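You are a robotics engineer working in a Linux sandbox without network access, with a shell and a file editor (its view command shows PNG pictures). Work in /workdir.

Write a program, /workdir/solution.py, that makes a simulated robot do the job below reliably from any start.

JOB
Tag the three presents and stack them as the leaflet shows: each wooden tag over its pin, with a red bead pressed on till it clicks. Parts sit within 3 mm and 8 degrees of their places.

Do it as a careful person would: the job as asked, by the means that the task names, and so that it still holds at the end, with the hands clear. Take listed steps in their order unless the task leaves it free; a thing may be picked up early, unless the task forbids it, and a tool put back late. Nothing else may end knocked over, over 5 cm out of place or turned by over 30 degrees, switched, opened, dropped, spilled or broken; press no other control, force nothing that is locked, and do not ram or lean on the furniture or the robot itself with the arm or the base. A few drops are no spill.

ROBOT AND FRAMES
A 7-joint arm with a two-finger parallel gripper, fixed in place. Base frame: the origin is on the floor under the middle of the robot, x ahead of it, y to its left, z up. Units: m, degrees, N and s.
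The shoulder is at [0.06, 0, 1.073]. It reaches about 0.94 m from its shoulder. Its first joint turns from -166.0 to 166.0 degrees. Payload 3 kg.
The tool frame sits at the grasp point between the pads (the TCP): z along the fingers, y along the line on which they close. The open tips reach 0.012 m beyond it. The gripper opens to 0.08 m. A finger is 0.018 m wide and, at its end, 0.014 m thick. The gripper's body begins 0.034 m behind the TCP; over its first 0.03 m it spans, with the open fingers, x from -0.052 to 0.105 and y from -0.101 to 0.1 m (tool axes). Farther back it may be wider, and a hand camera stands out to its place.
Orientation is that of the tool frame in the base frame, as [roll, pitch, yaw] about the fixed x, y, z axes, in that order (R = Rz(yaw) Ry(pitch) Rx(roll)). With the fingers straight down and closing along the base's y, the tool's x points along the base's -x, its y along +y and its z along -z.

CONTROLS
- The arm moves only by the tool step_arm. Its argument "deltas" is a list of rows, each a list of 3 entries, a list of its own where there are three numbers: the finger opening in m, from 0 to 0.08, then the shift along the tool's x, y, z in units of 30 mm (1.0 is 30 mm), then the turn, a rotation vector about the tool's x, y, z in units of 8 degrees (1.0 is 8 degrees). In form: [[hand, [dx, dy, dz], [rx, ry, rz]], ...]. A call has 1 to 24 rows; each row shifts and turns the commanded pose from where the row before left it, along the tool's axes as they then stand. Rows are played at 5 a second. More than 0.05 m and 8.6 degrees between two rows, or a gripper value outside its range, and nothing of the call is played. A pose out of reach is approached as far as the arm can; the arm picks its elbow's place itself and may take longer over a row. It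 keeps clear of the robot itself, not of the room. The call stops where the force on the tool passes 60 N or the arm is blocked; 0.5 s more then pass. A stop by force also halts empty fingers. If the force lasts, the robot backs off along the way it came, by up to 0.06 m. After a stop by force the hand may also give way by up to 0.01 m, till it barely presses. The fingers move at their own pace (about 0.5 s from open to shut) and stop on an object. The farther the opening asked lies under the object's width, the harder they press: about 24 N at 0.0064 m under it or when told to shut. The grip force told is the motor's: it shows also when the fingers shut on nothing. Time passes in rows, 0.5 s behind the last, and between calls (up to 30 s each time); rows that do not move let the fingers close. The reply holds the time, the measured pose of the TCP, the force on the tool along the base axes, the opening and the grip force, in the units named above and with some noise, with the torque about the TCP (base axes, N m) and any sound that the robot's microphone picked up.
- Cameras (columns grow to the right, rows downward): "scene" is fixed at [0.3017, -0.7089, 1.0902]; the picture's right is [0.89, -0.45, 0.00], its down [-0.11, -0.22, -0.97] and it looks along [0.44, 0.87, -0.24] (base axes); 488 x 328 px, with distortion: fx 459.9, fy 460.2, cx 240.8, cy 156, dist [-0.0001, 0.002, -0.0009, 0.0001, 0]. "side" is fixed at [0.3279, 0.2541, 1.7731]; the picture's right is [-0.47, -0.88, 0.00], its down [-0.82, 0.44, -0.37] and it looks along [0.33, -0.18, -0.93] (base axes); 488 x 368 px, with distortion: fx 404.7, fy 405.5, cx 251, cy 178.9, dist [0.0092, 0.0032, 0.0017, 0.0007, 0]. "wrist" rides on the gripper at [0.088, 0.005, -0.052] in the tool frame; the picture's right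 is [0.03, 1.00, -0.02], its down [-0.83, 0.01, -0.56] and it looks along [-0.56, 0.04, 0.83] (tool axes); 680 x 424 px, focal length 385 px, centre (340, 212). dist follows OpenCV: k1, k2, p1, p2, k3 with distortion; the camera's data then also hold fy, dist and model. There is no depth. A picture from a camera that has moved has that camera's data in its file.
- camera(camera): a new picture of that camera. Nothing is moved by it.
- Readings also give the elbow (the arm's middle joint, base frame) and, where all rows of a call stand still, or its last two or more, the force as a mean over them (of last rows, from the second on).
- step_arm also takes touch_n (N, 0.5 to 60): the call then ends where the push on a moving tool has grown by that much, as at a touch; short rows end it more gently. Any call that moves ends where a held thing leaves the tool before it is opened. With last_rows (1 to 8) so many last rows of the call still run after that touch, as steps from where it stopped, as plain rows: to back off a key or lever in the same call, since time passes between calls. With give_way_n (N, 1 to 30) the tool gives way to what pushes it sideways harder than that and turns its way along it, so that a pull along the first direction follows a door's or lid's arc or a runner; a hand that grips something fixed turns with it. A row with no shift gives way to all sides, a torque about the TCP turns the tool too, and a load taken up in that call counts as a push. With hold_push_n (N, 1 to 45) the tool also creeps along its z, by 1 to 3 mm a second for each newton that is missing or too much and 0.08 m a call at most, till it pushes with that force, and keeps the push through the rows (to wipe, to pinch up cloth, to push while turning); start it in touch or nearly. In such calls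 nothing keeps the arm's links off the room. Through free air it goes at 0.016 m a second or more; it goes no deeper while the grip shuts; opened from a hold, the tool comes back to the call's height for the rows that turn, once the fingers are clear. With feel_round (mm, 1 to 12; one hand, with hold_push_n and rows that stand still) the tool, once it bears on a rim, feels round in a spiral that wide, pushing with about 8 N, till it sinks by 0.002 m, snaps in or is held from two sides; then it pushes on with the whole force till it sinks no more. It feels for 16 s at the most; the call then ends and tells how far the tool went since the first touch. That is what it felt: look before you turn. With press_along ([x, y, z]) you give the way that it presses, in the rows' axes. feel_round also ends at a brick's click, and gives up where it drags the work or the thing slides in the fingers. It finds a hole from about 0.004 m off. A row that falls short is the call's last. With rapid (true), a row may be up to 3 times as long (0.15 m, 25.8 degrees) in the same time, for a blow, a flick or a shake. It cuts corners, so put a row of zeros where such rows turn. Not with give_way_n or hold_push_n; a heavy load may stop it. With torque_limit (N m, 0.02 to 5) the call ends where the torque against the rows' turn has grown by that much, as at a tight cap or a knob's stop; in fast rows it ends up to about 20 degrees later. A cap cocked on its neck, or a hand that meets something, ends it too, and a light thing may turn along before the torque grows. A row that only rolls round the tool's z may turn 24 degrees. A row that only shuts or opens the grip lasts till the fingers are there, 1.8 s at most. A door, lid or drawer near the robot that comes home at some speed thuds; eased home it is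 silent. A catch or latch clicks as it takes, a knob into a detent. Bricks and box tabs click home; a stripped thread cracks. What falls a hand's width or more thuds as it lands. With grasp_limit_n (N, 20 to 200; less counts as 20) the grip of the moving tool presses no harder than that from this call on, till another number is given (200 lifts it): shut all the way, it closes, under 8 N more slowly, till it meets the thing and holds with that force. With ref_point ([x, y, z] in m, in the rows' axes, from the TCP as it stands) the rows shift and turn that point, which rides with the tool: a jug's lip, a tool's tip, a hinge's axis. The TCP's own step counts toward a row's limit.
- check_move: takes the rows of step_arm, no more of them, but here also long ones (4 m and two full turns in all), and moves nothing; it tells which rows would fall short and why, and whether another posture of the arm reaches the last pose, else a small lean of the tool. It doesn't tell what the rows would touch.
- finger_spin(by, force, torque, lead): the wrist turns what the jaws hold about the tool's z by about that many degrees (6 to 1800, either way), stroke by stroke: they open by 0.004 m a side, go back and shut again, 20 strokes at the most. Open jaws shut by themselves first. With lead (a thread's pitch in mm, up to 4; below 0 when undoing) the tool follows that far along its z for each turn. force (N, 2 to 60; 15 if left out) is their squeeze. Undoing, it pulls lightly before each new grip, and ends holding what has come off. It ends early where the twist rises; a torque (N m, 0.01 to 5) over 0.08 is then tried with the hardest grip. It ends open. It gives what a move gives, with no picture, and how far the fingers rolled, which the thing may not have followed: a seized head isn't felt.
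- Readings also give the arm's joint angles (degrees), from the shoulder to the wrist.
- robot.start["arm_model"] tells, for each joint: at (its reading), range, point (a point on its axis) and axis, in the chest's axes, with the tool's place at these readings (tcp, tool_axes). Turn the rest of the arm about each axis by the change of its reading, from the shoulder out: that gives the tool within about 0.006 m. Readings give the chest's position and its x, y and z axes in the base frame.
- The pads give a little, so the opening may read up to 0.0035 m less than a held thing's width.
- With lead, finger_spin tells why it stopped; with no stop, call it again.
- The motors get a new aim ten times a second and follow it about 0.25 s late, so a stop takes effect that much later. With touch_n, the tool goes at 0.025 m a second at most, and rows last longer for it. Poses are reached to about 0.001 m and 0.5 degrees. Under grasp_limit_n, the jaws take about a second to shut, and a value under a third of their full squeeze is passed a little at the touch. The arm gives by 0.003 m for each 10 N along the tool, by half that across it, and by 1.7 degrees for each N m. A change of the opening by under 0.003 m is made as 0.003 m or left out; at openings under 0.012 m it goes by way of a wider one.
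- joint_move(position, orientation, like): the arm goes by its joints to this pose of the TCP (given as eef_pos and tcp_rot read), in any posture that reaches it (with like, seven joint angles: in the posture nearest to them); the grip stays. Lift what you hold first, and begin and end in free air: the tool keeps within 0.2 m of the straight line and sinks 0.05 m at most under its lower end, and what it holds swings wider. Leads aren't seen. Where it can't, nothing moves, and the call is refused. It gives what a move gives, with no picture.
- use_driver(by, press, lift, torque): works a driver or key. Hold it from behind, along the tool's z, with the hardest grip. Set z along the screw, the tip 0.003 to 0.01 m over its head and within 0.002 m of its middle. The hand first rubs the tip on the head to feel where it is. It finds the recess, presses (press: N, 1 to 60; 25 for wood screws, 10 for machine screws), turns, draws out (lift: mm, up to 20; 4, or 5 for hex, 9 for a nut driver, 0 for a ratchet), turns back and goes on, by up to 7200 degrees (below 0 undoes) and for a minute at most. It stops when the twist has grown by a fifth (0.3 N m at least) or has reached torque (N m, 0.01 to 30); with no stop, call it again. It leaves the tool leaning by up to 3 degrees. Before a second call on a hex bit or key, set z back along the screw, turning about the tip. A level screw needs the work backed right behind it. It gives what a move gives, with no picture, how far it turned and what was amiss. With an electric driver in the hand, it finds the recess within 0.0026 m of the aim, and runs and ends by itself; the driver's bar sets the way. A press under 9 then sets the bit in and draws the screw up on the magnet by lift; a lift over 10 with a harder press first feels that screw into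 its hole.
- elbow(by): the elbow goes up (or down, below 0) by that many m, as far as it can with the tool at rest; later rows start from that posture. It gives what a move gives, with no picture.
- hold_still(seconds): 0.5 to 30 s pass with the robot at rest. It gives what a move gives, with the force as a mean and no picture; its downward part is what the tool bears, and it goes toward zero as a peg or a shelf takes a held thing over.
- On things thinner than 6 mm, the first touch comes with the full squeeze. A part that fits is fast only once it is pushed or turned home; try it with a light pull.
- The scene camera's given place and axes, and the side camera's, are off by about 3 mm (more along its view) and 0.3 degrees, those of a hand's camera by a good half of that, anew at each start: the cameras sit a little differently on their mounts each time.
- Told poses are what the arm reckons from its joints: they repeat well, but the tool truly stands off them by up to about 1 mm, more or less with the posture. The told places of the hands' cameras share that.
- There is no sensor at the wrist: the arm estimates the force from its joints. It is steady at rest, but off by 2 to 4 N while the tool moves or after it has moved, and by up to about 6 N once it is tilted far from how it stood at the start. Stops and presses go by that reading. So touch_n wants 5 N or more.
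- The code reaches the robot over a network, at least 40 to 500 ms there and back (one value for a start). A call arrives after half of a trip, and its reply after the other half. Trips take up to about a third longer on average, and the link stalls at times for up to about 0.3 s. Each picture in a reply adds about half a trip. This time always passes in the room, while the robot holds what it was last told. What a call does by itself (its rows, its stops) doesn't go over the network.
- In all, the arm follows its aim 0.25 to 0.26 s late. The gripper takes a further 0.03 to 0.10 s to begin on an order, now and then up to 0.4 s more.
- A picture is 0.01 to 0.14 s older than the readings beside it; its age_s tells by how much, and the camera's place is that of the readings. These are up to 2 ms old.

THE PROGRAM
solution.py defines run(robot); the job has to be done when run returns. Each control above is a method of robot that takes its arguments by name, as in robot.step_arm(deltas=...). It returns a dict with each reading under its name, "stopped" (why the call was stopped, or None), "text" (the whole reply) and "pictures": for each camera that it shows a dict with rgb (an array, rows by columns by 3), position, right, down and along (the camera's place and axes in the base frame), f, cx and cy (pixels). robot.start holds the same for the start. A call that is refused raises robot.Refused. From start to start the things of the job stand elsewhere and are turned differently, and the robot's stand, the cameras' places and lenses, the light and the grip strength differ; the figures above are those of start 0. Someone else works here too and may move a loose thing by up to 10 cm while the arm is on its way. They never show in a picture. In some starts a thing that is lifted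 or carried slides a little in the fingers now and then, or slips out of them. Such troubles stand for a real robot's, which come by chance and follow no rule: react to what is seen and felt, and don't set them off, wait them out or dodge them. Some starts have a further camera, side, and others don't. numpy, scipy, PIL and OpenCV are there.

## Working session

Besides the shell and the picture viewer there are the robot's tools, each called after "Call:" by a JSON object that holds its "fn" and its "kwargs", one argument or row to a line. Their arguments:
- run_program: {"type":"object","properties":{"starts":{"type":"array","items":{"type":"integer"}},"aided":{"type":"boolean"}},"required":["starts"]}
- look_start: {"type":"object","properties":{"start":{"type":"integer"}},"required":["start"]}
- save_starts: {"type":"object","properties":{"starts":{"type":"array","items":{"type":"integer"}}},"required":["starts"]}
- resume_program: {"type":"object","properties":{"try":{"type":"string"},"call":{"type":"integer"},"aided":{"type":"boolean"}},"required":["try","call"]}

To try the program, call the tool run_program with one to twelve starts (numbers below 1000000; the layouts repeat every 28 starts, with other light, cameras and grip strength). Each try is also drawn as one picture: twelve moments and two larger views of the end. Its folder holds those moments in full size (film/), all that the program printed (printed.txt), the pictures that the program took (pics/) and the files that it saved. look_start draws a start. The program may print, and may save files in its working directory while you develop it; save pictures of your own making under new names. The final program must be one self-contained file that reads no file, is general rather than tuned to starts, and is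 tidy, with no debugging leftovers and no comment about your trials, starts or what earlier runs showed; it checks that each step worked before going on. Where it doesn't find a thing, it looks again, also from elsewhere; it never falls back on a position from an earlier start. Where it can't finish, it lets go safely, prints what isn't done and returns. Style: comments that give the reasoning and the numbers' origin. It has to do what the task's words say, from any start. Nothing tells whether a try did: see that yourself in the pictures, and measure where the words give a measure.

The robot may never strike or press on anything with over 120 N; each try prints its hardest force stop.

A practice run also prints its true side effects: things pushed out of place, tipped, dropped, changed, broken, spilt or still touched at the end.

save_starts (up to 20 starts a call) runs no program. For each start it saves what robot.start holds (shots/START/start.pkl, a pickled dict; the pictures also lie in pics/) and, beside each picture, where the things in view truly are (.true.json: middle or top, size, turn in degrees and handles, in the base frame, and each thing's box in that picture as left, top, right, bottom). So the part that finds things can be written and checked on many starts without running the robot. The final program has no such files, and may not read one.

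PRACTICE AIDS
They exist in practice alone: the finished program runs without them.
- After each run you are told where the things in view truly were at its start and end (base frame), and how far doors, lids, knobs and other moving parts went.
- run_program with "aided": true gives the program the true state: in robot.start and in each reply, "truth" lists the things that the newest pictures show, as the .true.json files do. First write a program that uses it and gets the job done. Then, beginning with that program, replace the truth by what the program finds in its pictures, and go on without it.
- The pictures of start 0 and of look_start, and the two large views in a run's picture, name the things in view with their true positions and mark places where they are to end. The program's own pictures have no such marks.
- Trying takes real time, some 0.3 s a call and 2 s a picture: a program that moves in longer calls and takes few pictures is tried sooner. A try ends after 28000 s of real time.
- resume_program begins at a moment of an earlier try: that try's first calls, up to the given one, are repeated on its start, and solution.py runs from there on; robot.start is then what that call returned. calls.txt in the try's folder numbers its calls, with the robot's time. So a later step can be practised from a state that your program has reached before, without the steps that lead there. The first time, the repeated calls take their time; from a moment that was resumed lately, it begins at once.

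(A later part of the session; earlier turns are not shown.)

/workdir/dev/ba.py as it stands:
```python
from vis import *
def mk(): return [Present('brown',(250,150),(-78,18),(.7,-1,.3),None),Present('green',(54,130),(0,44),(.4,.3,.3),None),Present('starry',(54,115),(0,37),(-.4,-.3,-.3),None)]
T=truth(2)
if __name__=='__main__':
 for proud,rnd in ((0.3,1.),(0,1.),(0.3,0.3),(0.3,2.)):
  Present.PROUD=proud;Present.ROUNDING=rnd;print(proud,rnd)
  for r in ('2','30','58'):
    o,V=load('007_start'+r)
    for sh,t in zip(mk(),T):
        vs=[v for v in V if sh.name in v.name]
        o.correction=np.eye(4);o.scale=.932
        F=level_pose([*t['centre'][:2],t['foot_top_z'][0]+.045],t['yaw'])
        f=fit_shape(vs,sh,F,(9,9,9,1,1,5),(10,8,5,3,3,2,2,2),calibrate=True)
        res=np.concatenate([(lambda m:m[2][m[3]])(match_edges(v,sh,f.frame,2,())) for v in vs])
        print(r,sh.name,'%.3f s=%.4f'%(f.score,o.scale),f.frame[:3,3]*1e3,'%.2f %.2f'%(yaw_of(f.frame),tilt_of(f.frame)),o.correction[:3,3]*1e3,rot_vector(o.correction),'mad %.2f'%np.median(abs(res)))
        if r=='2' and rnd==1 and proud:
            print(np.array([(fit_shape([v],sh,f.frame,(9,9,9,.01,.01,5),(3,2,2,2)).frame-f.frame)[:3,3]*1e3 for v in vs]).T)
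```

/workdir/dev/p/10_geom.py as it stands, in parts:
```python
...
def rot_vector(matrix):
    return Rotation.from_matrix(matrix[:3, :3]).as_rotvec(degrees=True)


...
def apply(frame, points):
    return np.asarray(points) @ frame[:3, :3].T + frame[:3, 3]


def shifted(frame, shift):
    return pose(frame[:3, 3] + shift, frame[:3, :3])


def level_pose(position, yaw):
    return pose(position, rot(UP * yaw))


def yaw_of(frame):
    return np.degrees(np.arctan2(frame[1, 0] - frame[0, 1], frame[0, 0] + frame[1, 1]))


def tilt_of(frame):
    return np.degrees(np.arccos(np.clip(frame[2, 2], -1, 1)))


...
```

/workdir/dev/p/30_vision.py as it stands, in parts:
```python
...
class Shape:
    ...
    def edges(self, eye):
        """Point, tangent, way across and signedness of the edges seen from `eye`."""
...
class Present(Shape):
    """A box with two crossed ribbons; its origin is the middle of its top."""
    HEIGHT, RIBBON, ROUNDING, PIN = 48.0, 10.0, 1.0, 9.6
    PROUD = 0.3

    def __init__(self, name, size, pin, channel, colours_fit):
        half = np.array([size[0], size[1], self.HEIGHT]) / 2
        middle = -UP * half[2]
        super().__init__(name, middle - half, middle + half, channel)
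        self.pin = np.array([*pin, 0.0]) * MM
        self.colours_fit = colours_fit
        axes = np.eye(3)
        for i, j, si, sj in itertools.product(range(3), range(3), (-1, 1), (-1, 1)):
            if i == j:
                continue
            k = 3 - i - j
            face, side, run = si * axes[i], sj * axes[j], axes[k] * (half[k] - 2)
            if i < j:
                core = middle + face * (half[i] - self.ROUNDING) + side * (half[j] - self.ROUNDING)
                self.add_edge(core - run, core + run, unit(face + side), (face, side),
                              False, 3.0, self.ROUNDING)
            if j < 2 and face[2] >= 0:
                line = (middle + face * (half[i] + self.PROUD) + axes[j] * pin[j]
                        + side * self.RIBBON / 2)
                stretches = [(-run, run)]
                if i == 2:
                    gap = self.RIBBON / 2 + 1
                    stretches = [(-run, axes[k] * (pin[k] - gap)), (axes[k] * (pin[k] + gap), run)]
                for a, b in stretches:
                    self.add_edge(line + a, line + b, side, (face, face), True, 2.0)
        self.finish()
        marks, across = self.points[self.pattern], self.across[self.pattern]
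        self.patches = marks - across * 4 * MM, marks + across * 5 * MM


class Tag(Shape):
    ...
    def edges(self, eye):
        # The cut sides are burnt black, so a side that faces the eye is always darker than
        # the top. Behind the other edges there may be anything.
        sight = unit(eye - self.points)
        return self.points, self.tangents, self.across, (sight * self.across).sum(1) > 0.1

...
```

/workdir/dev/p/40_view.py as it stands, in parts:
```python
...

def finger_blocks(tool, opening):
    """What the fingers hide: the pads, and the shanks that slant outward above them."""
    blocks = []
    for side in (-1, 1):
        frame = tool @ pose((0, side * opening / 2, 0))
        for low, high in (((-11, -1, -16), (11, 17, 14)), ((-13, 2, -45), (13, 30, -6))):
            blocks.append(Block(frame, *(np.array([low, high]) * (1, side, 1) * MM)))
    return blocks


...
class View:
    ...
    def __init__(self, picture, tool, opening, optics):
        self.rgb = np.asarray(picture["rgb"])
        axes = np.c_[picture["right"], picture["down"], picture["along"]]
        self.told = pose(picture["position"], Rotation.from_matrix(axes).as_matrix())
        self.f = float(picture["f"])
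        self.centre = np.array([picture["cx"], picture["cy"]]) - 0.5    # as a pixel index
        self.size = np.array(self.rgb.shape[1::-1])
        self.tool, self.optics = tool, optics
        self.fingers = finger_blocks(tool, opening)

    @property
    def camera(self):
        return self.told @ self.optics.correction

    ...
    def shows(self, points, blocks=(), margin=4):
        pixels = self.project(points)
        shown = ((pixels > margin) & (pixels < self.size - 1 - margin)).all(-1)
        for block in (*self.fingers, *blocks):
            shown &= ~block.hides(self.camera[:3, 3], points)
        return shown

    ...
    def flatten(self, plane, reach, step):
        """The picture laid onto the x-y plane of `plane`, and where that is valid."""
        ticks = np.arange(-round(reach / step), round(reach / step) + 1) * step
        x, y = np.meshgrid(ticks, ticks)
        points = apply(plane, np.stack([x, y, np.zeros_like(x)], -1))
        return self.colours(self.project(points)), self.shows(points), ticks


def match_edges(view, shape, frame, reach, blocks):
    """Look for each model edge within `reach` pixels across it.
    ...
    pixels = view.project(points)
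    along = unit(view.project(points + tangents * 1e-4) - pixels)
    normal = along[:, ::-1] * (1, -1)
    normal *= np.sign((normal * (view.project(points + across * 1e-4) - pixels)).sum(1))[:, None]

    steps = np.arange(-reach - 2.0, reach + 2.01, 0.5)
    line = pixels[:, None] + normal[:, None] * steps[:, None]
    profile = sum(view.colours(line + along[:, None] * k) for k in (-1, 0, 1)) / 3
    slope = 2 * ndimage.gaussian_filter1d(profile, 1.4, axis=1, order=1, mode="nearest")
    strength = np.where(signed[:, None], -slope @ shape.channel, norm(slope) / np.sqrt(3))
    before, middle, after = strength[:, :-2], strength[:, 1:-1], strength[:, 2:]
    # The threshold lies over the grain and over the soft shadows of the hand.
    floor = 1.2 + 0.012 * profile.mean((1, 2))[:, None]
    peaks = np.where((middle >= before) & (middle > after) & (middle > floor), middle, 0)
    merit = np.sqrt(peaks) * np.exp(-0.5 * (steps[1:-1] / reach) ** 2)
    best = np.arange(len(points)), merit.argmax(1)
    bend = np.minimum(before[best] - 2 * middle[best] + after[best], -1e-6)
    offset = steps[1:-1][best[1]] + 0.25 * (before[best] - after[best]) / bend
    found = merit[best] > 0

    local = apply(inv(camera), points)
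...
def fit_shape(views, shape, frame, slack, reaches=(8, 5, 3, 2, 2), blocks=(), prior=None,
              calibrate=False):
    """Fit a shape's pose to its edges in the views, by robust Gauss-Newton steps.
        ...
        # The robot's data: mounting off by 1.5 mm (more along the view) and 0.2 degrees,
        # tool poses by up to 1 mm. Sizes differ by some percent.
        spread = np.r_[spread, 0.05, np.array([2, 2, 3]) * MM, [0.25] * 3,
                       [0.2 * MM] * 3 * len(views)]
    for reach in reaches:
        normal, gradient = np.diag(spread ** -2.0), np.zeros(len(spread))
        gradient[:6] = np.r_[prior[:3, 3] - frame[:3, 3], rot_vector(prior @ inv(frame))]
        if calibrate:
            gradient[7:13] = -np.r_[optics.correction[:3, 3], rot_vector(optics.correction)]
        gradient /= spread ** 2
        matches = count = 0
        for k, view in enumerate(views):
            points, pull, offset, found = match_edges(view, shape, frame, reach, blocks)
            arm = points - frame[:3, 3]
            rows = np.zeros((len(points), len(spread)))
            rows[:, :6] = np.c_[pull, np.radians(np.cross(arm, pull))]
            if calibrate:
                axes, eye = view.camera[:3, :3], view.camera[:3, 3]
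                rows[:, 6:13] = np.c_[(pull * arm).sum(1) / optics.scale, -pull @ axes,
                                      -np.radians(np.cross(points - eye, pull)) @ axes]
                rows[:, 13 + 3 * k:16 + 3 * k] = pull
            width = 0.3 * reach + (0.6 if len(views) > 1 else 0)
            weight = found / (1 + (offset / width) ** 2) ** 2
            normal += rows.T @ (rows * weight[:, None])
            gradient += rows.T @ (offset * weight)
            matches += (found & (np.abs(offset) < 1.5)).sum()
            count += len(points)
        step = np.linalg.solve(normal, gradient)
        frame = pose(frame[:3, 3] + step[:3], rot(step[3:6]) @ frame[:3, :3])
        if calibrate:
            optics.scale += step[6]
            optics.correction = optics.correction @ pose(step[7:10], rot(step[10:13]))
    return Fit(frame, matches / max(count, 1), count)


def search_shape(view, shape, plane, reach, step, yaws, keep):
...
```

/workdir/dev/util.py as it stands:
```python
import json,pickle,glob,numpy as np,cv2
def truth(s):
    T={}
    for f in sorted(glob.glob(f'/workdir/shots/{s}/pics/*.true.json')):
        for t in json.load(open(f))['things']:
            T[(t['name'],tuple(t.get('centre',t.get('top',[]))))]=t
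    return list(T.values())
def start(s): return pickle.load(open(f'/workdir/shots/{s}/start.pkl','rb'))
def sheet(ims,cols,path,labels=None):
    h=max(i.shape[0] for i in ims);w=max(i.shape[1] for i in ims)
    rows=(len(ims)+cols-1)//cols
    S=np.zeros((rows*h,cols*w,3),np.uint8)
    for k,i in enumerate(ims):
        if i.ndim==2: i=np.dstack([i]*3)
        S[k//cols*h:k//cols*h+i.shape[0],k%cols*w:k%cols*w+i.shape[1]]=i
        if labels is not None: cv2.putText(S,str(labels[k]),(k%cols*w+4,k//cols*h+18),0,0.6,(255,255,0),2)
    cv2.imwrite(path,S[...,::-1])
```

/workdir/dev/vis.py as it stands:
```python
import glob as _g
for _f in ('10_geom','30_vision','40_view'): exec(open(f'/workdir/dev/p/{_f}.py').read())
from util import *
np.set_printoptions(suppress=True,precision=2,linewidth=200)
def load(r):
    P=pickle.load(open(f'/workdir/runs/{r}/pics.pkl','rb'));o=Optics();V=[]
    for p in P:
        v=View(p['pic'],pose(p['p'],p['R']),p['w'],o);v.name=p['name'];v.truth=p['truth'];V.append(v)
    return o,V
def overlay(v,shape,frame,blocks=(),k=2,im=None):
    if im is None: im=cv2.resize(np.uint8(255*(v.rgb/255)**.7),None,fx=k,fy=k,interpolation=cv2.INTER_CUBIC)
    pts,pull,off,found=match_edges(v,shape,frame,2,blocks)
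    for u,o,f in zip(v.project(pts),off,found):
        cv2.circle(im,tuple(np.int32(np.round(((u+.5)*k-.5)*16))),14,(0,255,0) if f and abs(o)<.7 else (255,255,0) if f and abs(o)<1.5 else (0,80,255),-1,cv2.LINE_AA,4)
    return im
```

```bash
cd /workdir/dev; cat > ba2.py <<'E'
from ba import *
ims=[]
o,V=load('007_start2');o.scale=.932
for sh,t in zip(mk(),T):
    vs=[v for v in V if sh.name in v.name]
    F=level_pose([*t['centre'][:2],t['foot_top_z'][0]+.043],t['yaw'])
    for v in (vs[1],vs[11]):
        f=fit_shape([v],sh,F,(9,9,9,2,2,5),(12,10,8,5,3,3,2,2,2));print(f.score,f.frame[:3,3]*1e3,tilt_of(f.frame))
        ims.append(overlay(v,sh,f.frame)[100:780,200:1180])
sheet(ims,2,'../v/a.png')
E
python3 ba2.py
```

```text
0.6714060031595577 [310.46 389.07 798.84] 0.828067554112386
0.5598958333333334 [309.79 388.32 800.33] 1.1697584835696808
0.5333333333333333 [134.68 503.39 796.87] 4.514470574180645
0.5555555555555556 [134.3  504.94 796.26] 0.5155923684538879
0.7137681159420289 [  7.08 634.9  798.04] 2.1715006575819435
0.5333333333333333 [  6.51 638.97 795.51] 0.4980720883731781
```

View /workdir/v/a.png

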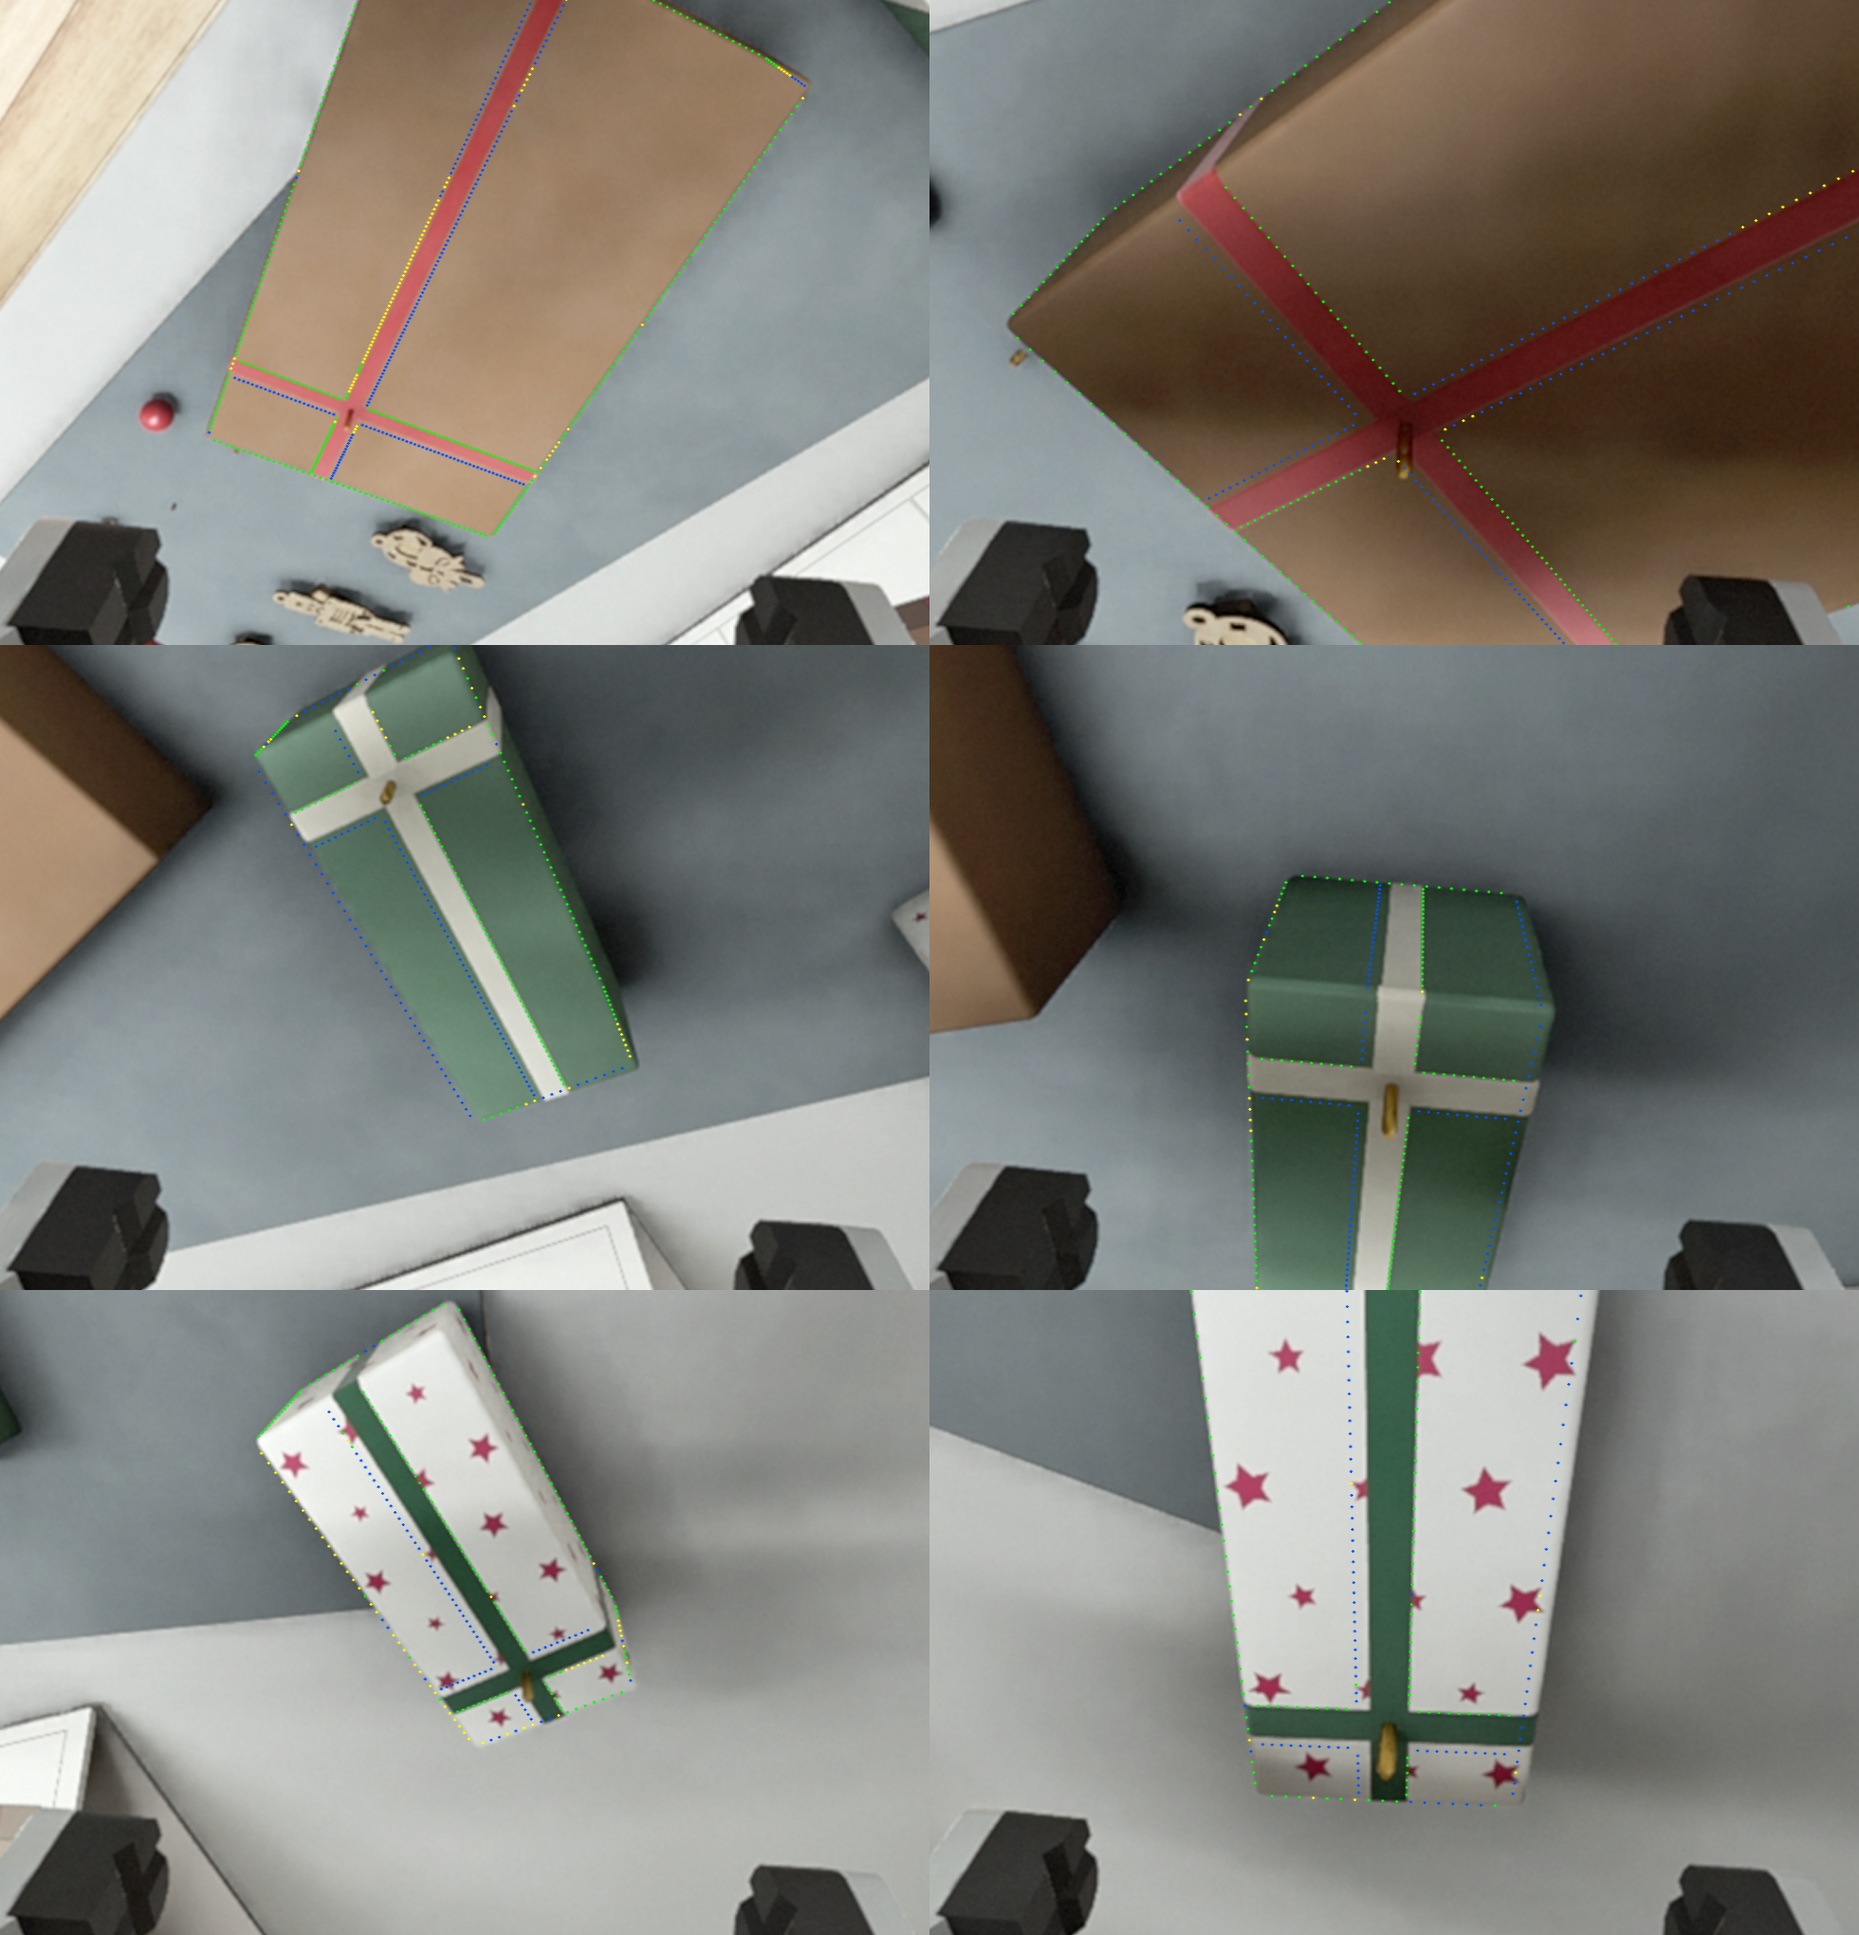

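```bash
cd /workdir/dev; python3 - <<'E'
s=open('p/40_view.py').read()
s=s.replace('''        self.tool, self.optics = tool, optics
''','''        self.tool, self.optics = tool, optics
        self.arm_error = np.zeros(3)
''')
s=s.replace("return self.told @ self.optics.correction","return shifted(self.told @ self.optics.correction, self.arm_error)")
s=s.replace('''            gradient[7:13] = -np.r_[optics.correction[:3, 3], rot_vector(optics.correction)]
''','''            gradient[7:] = -np.r_[optics.correction[:3, 3], rot_vector(optics.correction),
                                  np.ravel([view.arm_error for view in views])]
''')
s=s.replace('''rot(step[10:13]))
''','''rot(step[10:13]))
            for view, shift in zip(views, step[13:].reshape(-1, 3)):
                view.arm_error = view.arm_error + shift
''')
s=s.replace("(0.6 if len(views) > 1 else 0)","(0.6 if len(views) > 1 and not calibrate else 0)")
open('p/40_view.py','w').write(s)
E
cat > ba3.py <<'E'
from vis import *
from scipy.optimize import least_squares
T=truth(2)
CH=[(.7,-1,.3),(.4,.3,.3),(-.4,-.3,-.3)]
def shape(k,x):
    Present.HEIGHT,Present.RIBBON,Present.ROUNDING,Present.PROUD=x[:4]
    return Present(['brown','green','starry'][k],x[4:6],x[6:8],CH[k],None)
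X0=[[48,7.3,1.5,.2,250,150,-78,18],[48,7.3,1.5,.2,54,130,0,44],[48,7.3,1.5,.2,54,115,0,37]]
for r in ('2','30','58'):
  for k in range(3):
    o,V=load('007_start'+r);t=T[k];x=np.array(X0[k],float)+.013;sh=shape(k,x)
    vs=[v for v in V if sh.name in v.name];o.scale=.932
    F=level_pose([*t['centre'][:2],t['foot_top_z'][0]+.043],t['yaw'])
    for it in range(5):
        f=fit_shape(vs,sh,F,(9,9,9,1,1,5),(10,8,5,3,3,2,2,2) if it==0 else (4,3,2),calibrate=True);F=f.frame
        A=np.eye(8)*1e-2;b=np.zeros(8);A[4+(k>0),4+(k>0)]=1e9;res=[]
        for v in vs:
            G=fit_shape([v],sh,F,(9,9,9,2,2,5),(3,2)).frame
            pts,pull,off,found=match_edges(v,sh,G,8 if it<2 else 3,())
            eye=apply(inv(G),v.camera[:3,3])/o.scale;P0=sh.edges(eye)[0];m=v.shows(apply(G,P0*o.scale));J=[]
            try:
              for i in range(8):
                J.append(((shape(k,x+np.eye(8)[i]*1e-5).edges(eye)[0]-P0)[m]@G[:3,:3].T*pull).sum(1)*1e5*o.scale)
            except ValueError: continue
            w=np.sqrt(found/(1+(off/(4 if it<2 else 1))**2)**2);J=np.array(J).T*w[:,None];B=np.c_[pull,np.cross(pts-G[:3,3],pull)]*w[:,None]
            J-=B@np.linalg.lstsq(B,J,rcond=None)[0];A+=J.T@J;b+=J.T@(off*w);res+=list(abs(off[found]))
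        x+=np.linalg.solve(A,b);sh=shape(k,x)
    print(r,sh.name,x,'%.3f s=%.4f'%(f.score,o.scale),f.frame[:3,3]*1e3,'%.2f %.2f'%(yaw_of(f.frame),tilt_of(f.frame)),o.correction[:3,3]*1e3,rot_vector(o.correction),'mad %.2f'%np.median(res))
E
time python3 ba3.py
```

```text
2 brown [ 46.17   7.64   0.33   0.74 250.01 149.36 -78.26  18.  ] 0.420 s=0.9276 [309.49 389.28 794.74] -174.05 0.23 [-0.05 -0.53  5.48] [ 0.11 -0.15  0.1 ] mad 0.17
2 green [ 45.36   7.9    1.89   0.15  53.68 130.01   0.11  44.15] 0.581 s=0.9330 [135.39 502.13 797.62] 170.98 1.46 [-2.24 -2.51  2.91] [-0.73  0.27 -0.44] mad 0.22
2 starry [ 45.1    7.1    2.01   0.02  54.05 115.01  -0.11  37.13] 0.462 s=0.9422 [  6.58 634.36 799.17] 7.63 0.17 [-1.75 -0.47  0.13] [-0.12 -0.02  0.31] mad 0.22
30 brown [ 46.01   7.77  -0.29   0.61 250.01 149.35 -78.18  17.91] 0.410 s=0.9239 [310.82 387.86 799.37] -173.50 0.14 [-1.28 -1.24  0.25] [-0.01  0.05 -0.31] mad 0.16
30 green [ 45.35   7.77   1.68   0.23  53.7  130.01   0.04  44.25] 0.541 s=0.9384 [133.85 502.14 801.17] 171.29 0.44 [-1.92 -1.22 -3.14] [-0.56 -0.02 -0.94] mad 0.18
30 starry [ 45.05   7.32   1.78   0.06  54.   115.01  -0.08  37.23] 0.465 s=0.9379 [  7.88 634.26 798.86] 7.71 0.46 [-0.81 -3.07 -1.23] [-0.59 -0.29  0.2 ] mad 0.17
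58 brown [ 45.41   7.68   0.75   0.28 250.01 149.57 -78.16  17.93] 0.367 s=0.9358 [309.82 387.22 799.79] -173.29 0.56 [-0.37 -1.22  0.48] [ 0.17 -0.1  -0.55] mad 0.18
58 green [ 45.46   7.82   2.68  -0.19  54.16 130.01  -0.03  44.04] 0.490 s=0.9301 [135.46 501.85 795.87] 170.24 0.30 [ 0.47 -4.99  6.08] [-0.17 -0.09  0.16] mad 0.22
58 starry [ 44.97   7.24   1.86   0.13  54.07 115.01   0.    37.13] 0.474 s=0.9441 [  6.58 634.21 798.31] 7.15 0.39 [ 1.84 -2.69  2.25] [ 0.01 -0.61  0.62] mad 0.29
real	0m51.083s
user	0m56.248s
sys	0m0.478s
```

```bash
cd /workdir/dev; sed -i 's/16 + 3 \* k\] = pull/16 + 3 * k] = -pull/' p/40_view.py; sed -i 's/\[48,7.3/[45,7.5/g' ba3.py; python3 ba3.py
```

```text
2 brown [ 46.18   7.64   0.39   0.72 250.01 149.36 -78.26  17.96] 0.996 s=0.9270 [309.63 387.85 797.54] -173.90 0.11 [-0.87 -0.18  3.15] [-0.04 -0.1   0.09] mad 0.13
2 green [ 45.32   7.91   1.97   0.12  53.81 130.01   0.07  44.15] 0.981 s=0.9291 [134.51 502.48 798.33] 170.49 0.16 [-1.22 -0.2   2.59] [-0.05 -0.01  0.03] mad 0.14
2 starry [ 45.06   7.1    1.97   0.03  54.03 115.01  -0.09  37.13] 0.985 s=0.9340 [  7.12 634.8  798.34] 8.03 0.12 [-1.24 -0.4   2.2 ] [-0.13 -0.01 -0.03] mad 0.17
30 brown [ 45.87   7.69   0.71   0.59 250.01 149.47 -78.16  17.93] 0.997 s=0.9271 [310.01 387.6  797.94] -173.84 0.11 [-1.72 -0.88  1.77] [ 0.01 -0.01 -0.02] mad 0.13
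30 green [ 45.27   7.77   1.83   0.17  53.78 130.01   0.03  44.21] 0.991 s=0.9282 [134.83 502.25 798.27] 170.49 0.05 [-1.81 -0.91  1.49] [-0.01 -0.01 -0.03] mad 0.14
30 starry [ 44.93   7.31   1.89   0.06  53.99 115.01  -0.09  37.16] 0.989 s=0.9319 [  7.65 634.47 798.45] 7.99 0.06 [-2.07 -1.27  0.89] [-0.12  0.08 -0.05] mad 0.15
58 brown [ 45.61   7.66   1.03   0.38 250.01 149.55 -78.15  17.92] 0.995 s=0.9287 [309.79 387.45 798.16] -173.78 0.07 [ 0.43 -2.73  4.1 ] [-0.02 -0.11 -0.12] mad 0.15
58 green [ 45.45   7.83   2.63  -0.2   54.16 130.01   0.02  44.08] 0.976 s=0.9302 [134.67 502.07 798.61] 170.54 0.08 [ 0.38 -2.7   4.03] [-0.01 -0.07 -0.12] mad 0.14
58 starry [ 45.09   7.2    2.07  -0.02  54.08 115.01  -0.03  37.06] 0.977 s=0.9344 [  7.4  634.45 798.65] 8.03 0.02 [ 0.35 -2.63  3.23] [-0.02 -0.08 -0.15] mad 0.16
```

```bash
cd /workdir/dev; python3 - <<'E'
s=open('p/40_view.py').read()
s=s.replace('''    slope = 2 * ndimage.gaussian_filter1d(profile, 1.4, axis=1, order=1, mode="nearest")
''','''    # Blur mixes light, not grey values: with the gamma left in, edges shift to their dark side.
    grey = profile.max(1).mean(1)[:, None] + 3
    light = (profile / grey[..., None]) ** GAMMA * grey[..., None] / GAMMA
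    slope = 2 * ndimage.gaussian_filter1d(light, 1.4, axis=1, order=1, mode="nearest")
''').replace("floor = 1.2 + 0.012 * profile.mean((1, 2))[:, None]","floor = 1.0 + 0.01 * grey")
s=s.replace("def finger_blocks","GAMMA = 2.2\n\n\ndef finger_blocks")
open('p/40_view.py','w').write(s)
E
sed -i 's/7.5,1.5,.2/7.5,2,.15/g; s/A\[4+(k>0),4+(k>0)\]=1e9/A[4+(k>0),4+(k>0)]=A[2,2]=1e9/' ba3.py; python3 ba3.py
```

```text
2 brown [ 47.16   8.01   2.01   0.02 250.01 149.6  -78.13  17.91] 0.985 s=0.9272 [309.69 387.78 798.31] -173.92 0.07 [-0.92 -0.08  3.29] [-0.01 -0.09  0.11] mad 0.15
2 green [ 45.42   7.62   2.01   0.12  53.59 130.01   0.09  44.15] 0.975 s=0.9304 [134.53 502.55 798.35] 170.48 0.08 [-1.13 -0.29  2.66] [-0.09 -0.05  0.04] mad 0.15
2 starry [ 44.9    7.49   2.01   0.03  53.89 115.01  -0.1   37.18] 0.981 s=0.9311 [  7.13 634.82 798.25] 8.00 0.13 [-1.22 -0.45  2.52] [-0.14 -0.02 -0.01] mad 0.15
30 brown [ 47.19   7.99   2.01   0.09 250.01 149.71 -78.15  17.96] 0.986 s=0.9260 [310.11 387.53 798.61] -173.87 0.11 [-1.86 -0.71  1.93] [0.05 0.02 0.01] mad 0.18
30 green [ 45.45   7.58   2.01   0.12  53.65 130.01   0.04  44.21] 0.978 s=0.9299 [134.85 502.32 798.39] 170.48 0.12 [-1.77 -0.97  1.44] [-0.04 -0.03 -0.02] mad 0.15
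30 starry [ 44.87   7.57   2.01   0.02  53.91 115.01  -0.11  37.18] 0.986 s=0.9302 [  7.67 634.48 798.39] 7.98 0.07 [-2.06 -1.34  1.15] [-0.13  0.08 -0.05] mad 0.15
58 brown [ 46.25   7.99   2.01   0.01 250.01 149.67 -78.05  17.95] 0.989 s=0.9294 [309.8  387.39 798.65] -173.78 0.05 [ 0.32 -2.59  4.11] [ 0.01 -0.08 -0.11] mad 0.16
58 green [ 45.26   7.64   2.01   0.01  53.94 130.01   0.06  44.16] 0.971 s=0.9287 [134.7  502.08 798.56] 170.54 0.10 [ 0.41 -2.64  4.04] [-0.   -0.08 -0.12] mad 0.15
58 starry [ 44.96   7.48   2.01  -0.02  54.   115.01  -0.02  37.12] 0.976 s=0.9321 [  7.38 634.46 798.59] 8.01 0.05 [ 0.36 -2.69  3.45] [-0.04 -0.09 -0.14] mad 0.14
```

```bash
cd /workdir/dev; python3 - <<'E'
s=open('p/30_vision.py').read()
s=s.replace('''    HEIGHT, RIBBON, ROUNDING, PIN = 48.0, 10.0, 1.0, 9.6
    PROUD = 0.3
''','''    HEIGHT, RIBBON, ROUNDING, PIN = 45.0, 7.6, 2.0, 12.6
''').replace("face * (half[i] + self.PROUD) + axes[j] * pin[j]\n                        + side * self.RIBBON / 2)","face * half[i] + axes[j] * pin[j] + side * self.RIBBON / 2").replace("line = (middle","line = middle")
open('p/30_vision.py','w').write(s)
E
cat > tags.py <<'E'
from ba import *
out={}
for r in ('2','30','58'):
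    o,V=load('007_start'+r);o.scale=.93
    sh=mk()[1];t=T[1];vs=[v for v in V if sh.name in v.name]
    f=fit_shape(vs,sh,level_pose([*t['centre'][:2],.7984],t['yaw']),(9,9,9,.1,.1,5),(10,8,5,3,3,2,2,2),calibrate=True)
    for t in T[3:6]:
        vs=[v for v in V if v.name==t['name']];best=None
        for z in np.arange(.765,.7695,.0003):
            ims=[v.flatten(level_pose([*t['centre'][:2],z],t['yaw']),.045,.0005)[0][...,0] for v in vs]
            ims=[i-ndimage.gaussian_filter(i,4) for i in ims];sc=np.mean([i/i.std() for i in ims],0).std()
            if best is None or sc>best[0]: best=sc,z
        print(r,t['name'],best)
        for v in vs:
            im,ok,_=v.flatten(level_pose([*t['centre'][:2],.7669],t['yaw']),.052*.93,.0001*.93)
            out.setdefault(t['name'],[]).append(np.uint8(im[...,0]))
pickle.dump(out,open('tagims.pkl','wb'))
E
python3 tags.py; cat > tags2.py <<'E'
from vis import *
D=pickle.load(open('tagims.pkl','rb'));res=[];M={}
G=lambda a,s:cv2.GaussianBlur(np.float32(a),(0,0),s)
for n,ims in D.items():
    ims=[np.float32(i) for i in ims];ims=[i/np.percentile(i[300:740,400:640],85) for i in ims]
    ref=np.mean(ims,0)
    for it in range(3):
        al=[]
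        for i in ims:
            W=np.eye(2,3,dtype=np.float32);cv2.findTransformECC(ref-G(ref,15),i-G(i,15),W,cv2.MOTION_EUCLIDEAN,(3,20,1e-5),None,5)
            al.append(cv2.warpAffine(i,W,i.shape[::-1],flags=cv2.INTER_LINEAR|cv2.WARP_INVERSE_MAP,borderMode=1))
        m=np.percentile(al,25,axis=0)>.68 if it==0 else ref>.8;core=cv2.erode(np.uint8(m),np.ones((7,7)))
        nl=[(i/((G(i*core,25)+1e-3)/(G(core,25)+1e-3))) for i in al]
        ref=np.float32(np.percentile(nl,25,axis=0))
    M[n]=ref;res.append(np.uint8(np.clip(ref[::-1,200:840]**2.2*230,0,255)))
pickle.dump(M,open('tagmask.pkl','wb'));sheet(res,3,'../v/a.png')
E
python3 tags2.py
```

```text
2 reindeer tag (np.float64(0.8611168252997314), np.float64(0.7670999999999998))
2 nutcracker tag (np.float64(0.9098034544657013), np.float64(0.7667999999999998))
2 candy cane tag (np.float64(0.9032381137551297), np.float64(0.7667999999999998))
30 reindeer tag (np.float64(0.8511237033940862), np.float64(0.7670999999999998))
30 nutcracker tag (np.float64(0.9034833753749488), np.float64(0.7667999999999998))
30 candy cane tag (np.float64(0.8787404711790666), np.float64(0.7667999999999998))
58 reindeer tag (np.float64(0.866734884312771), np.float64(0.7667999999999998))
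58 nutcracker tag (np.float64(0.9189644543939345), np.float64(0.7664999999999998))
58 candy cane tag (np.float64(0.907254869268028), np.float64(0.7667999999999998))
```

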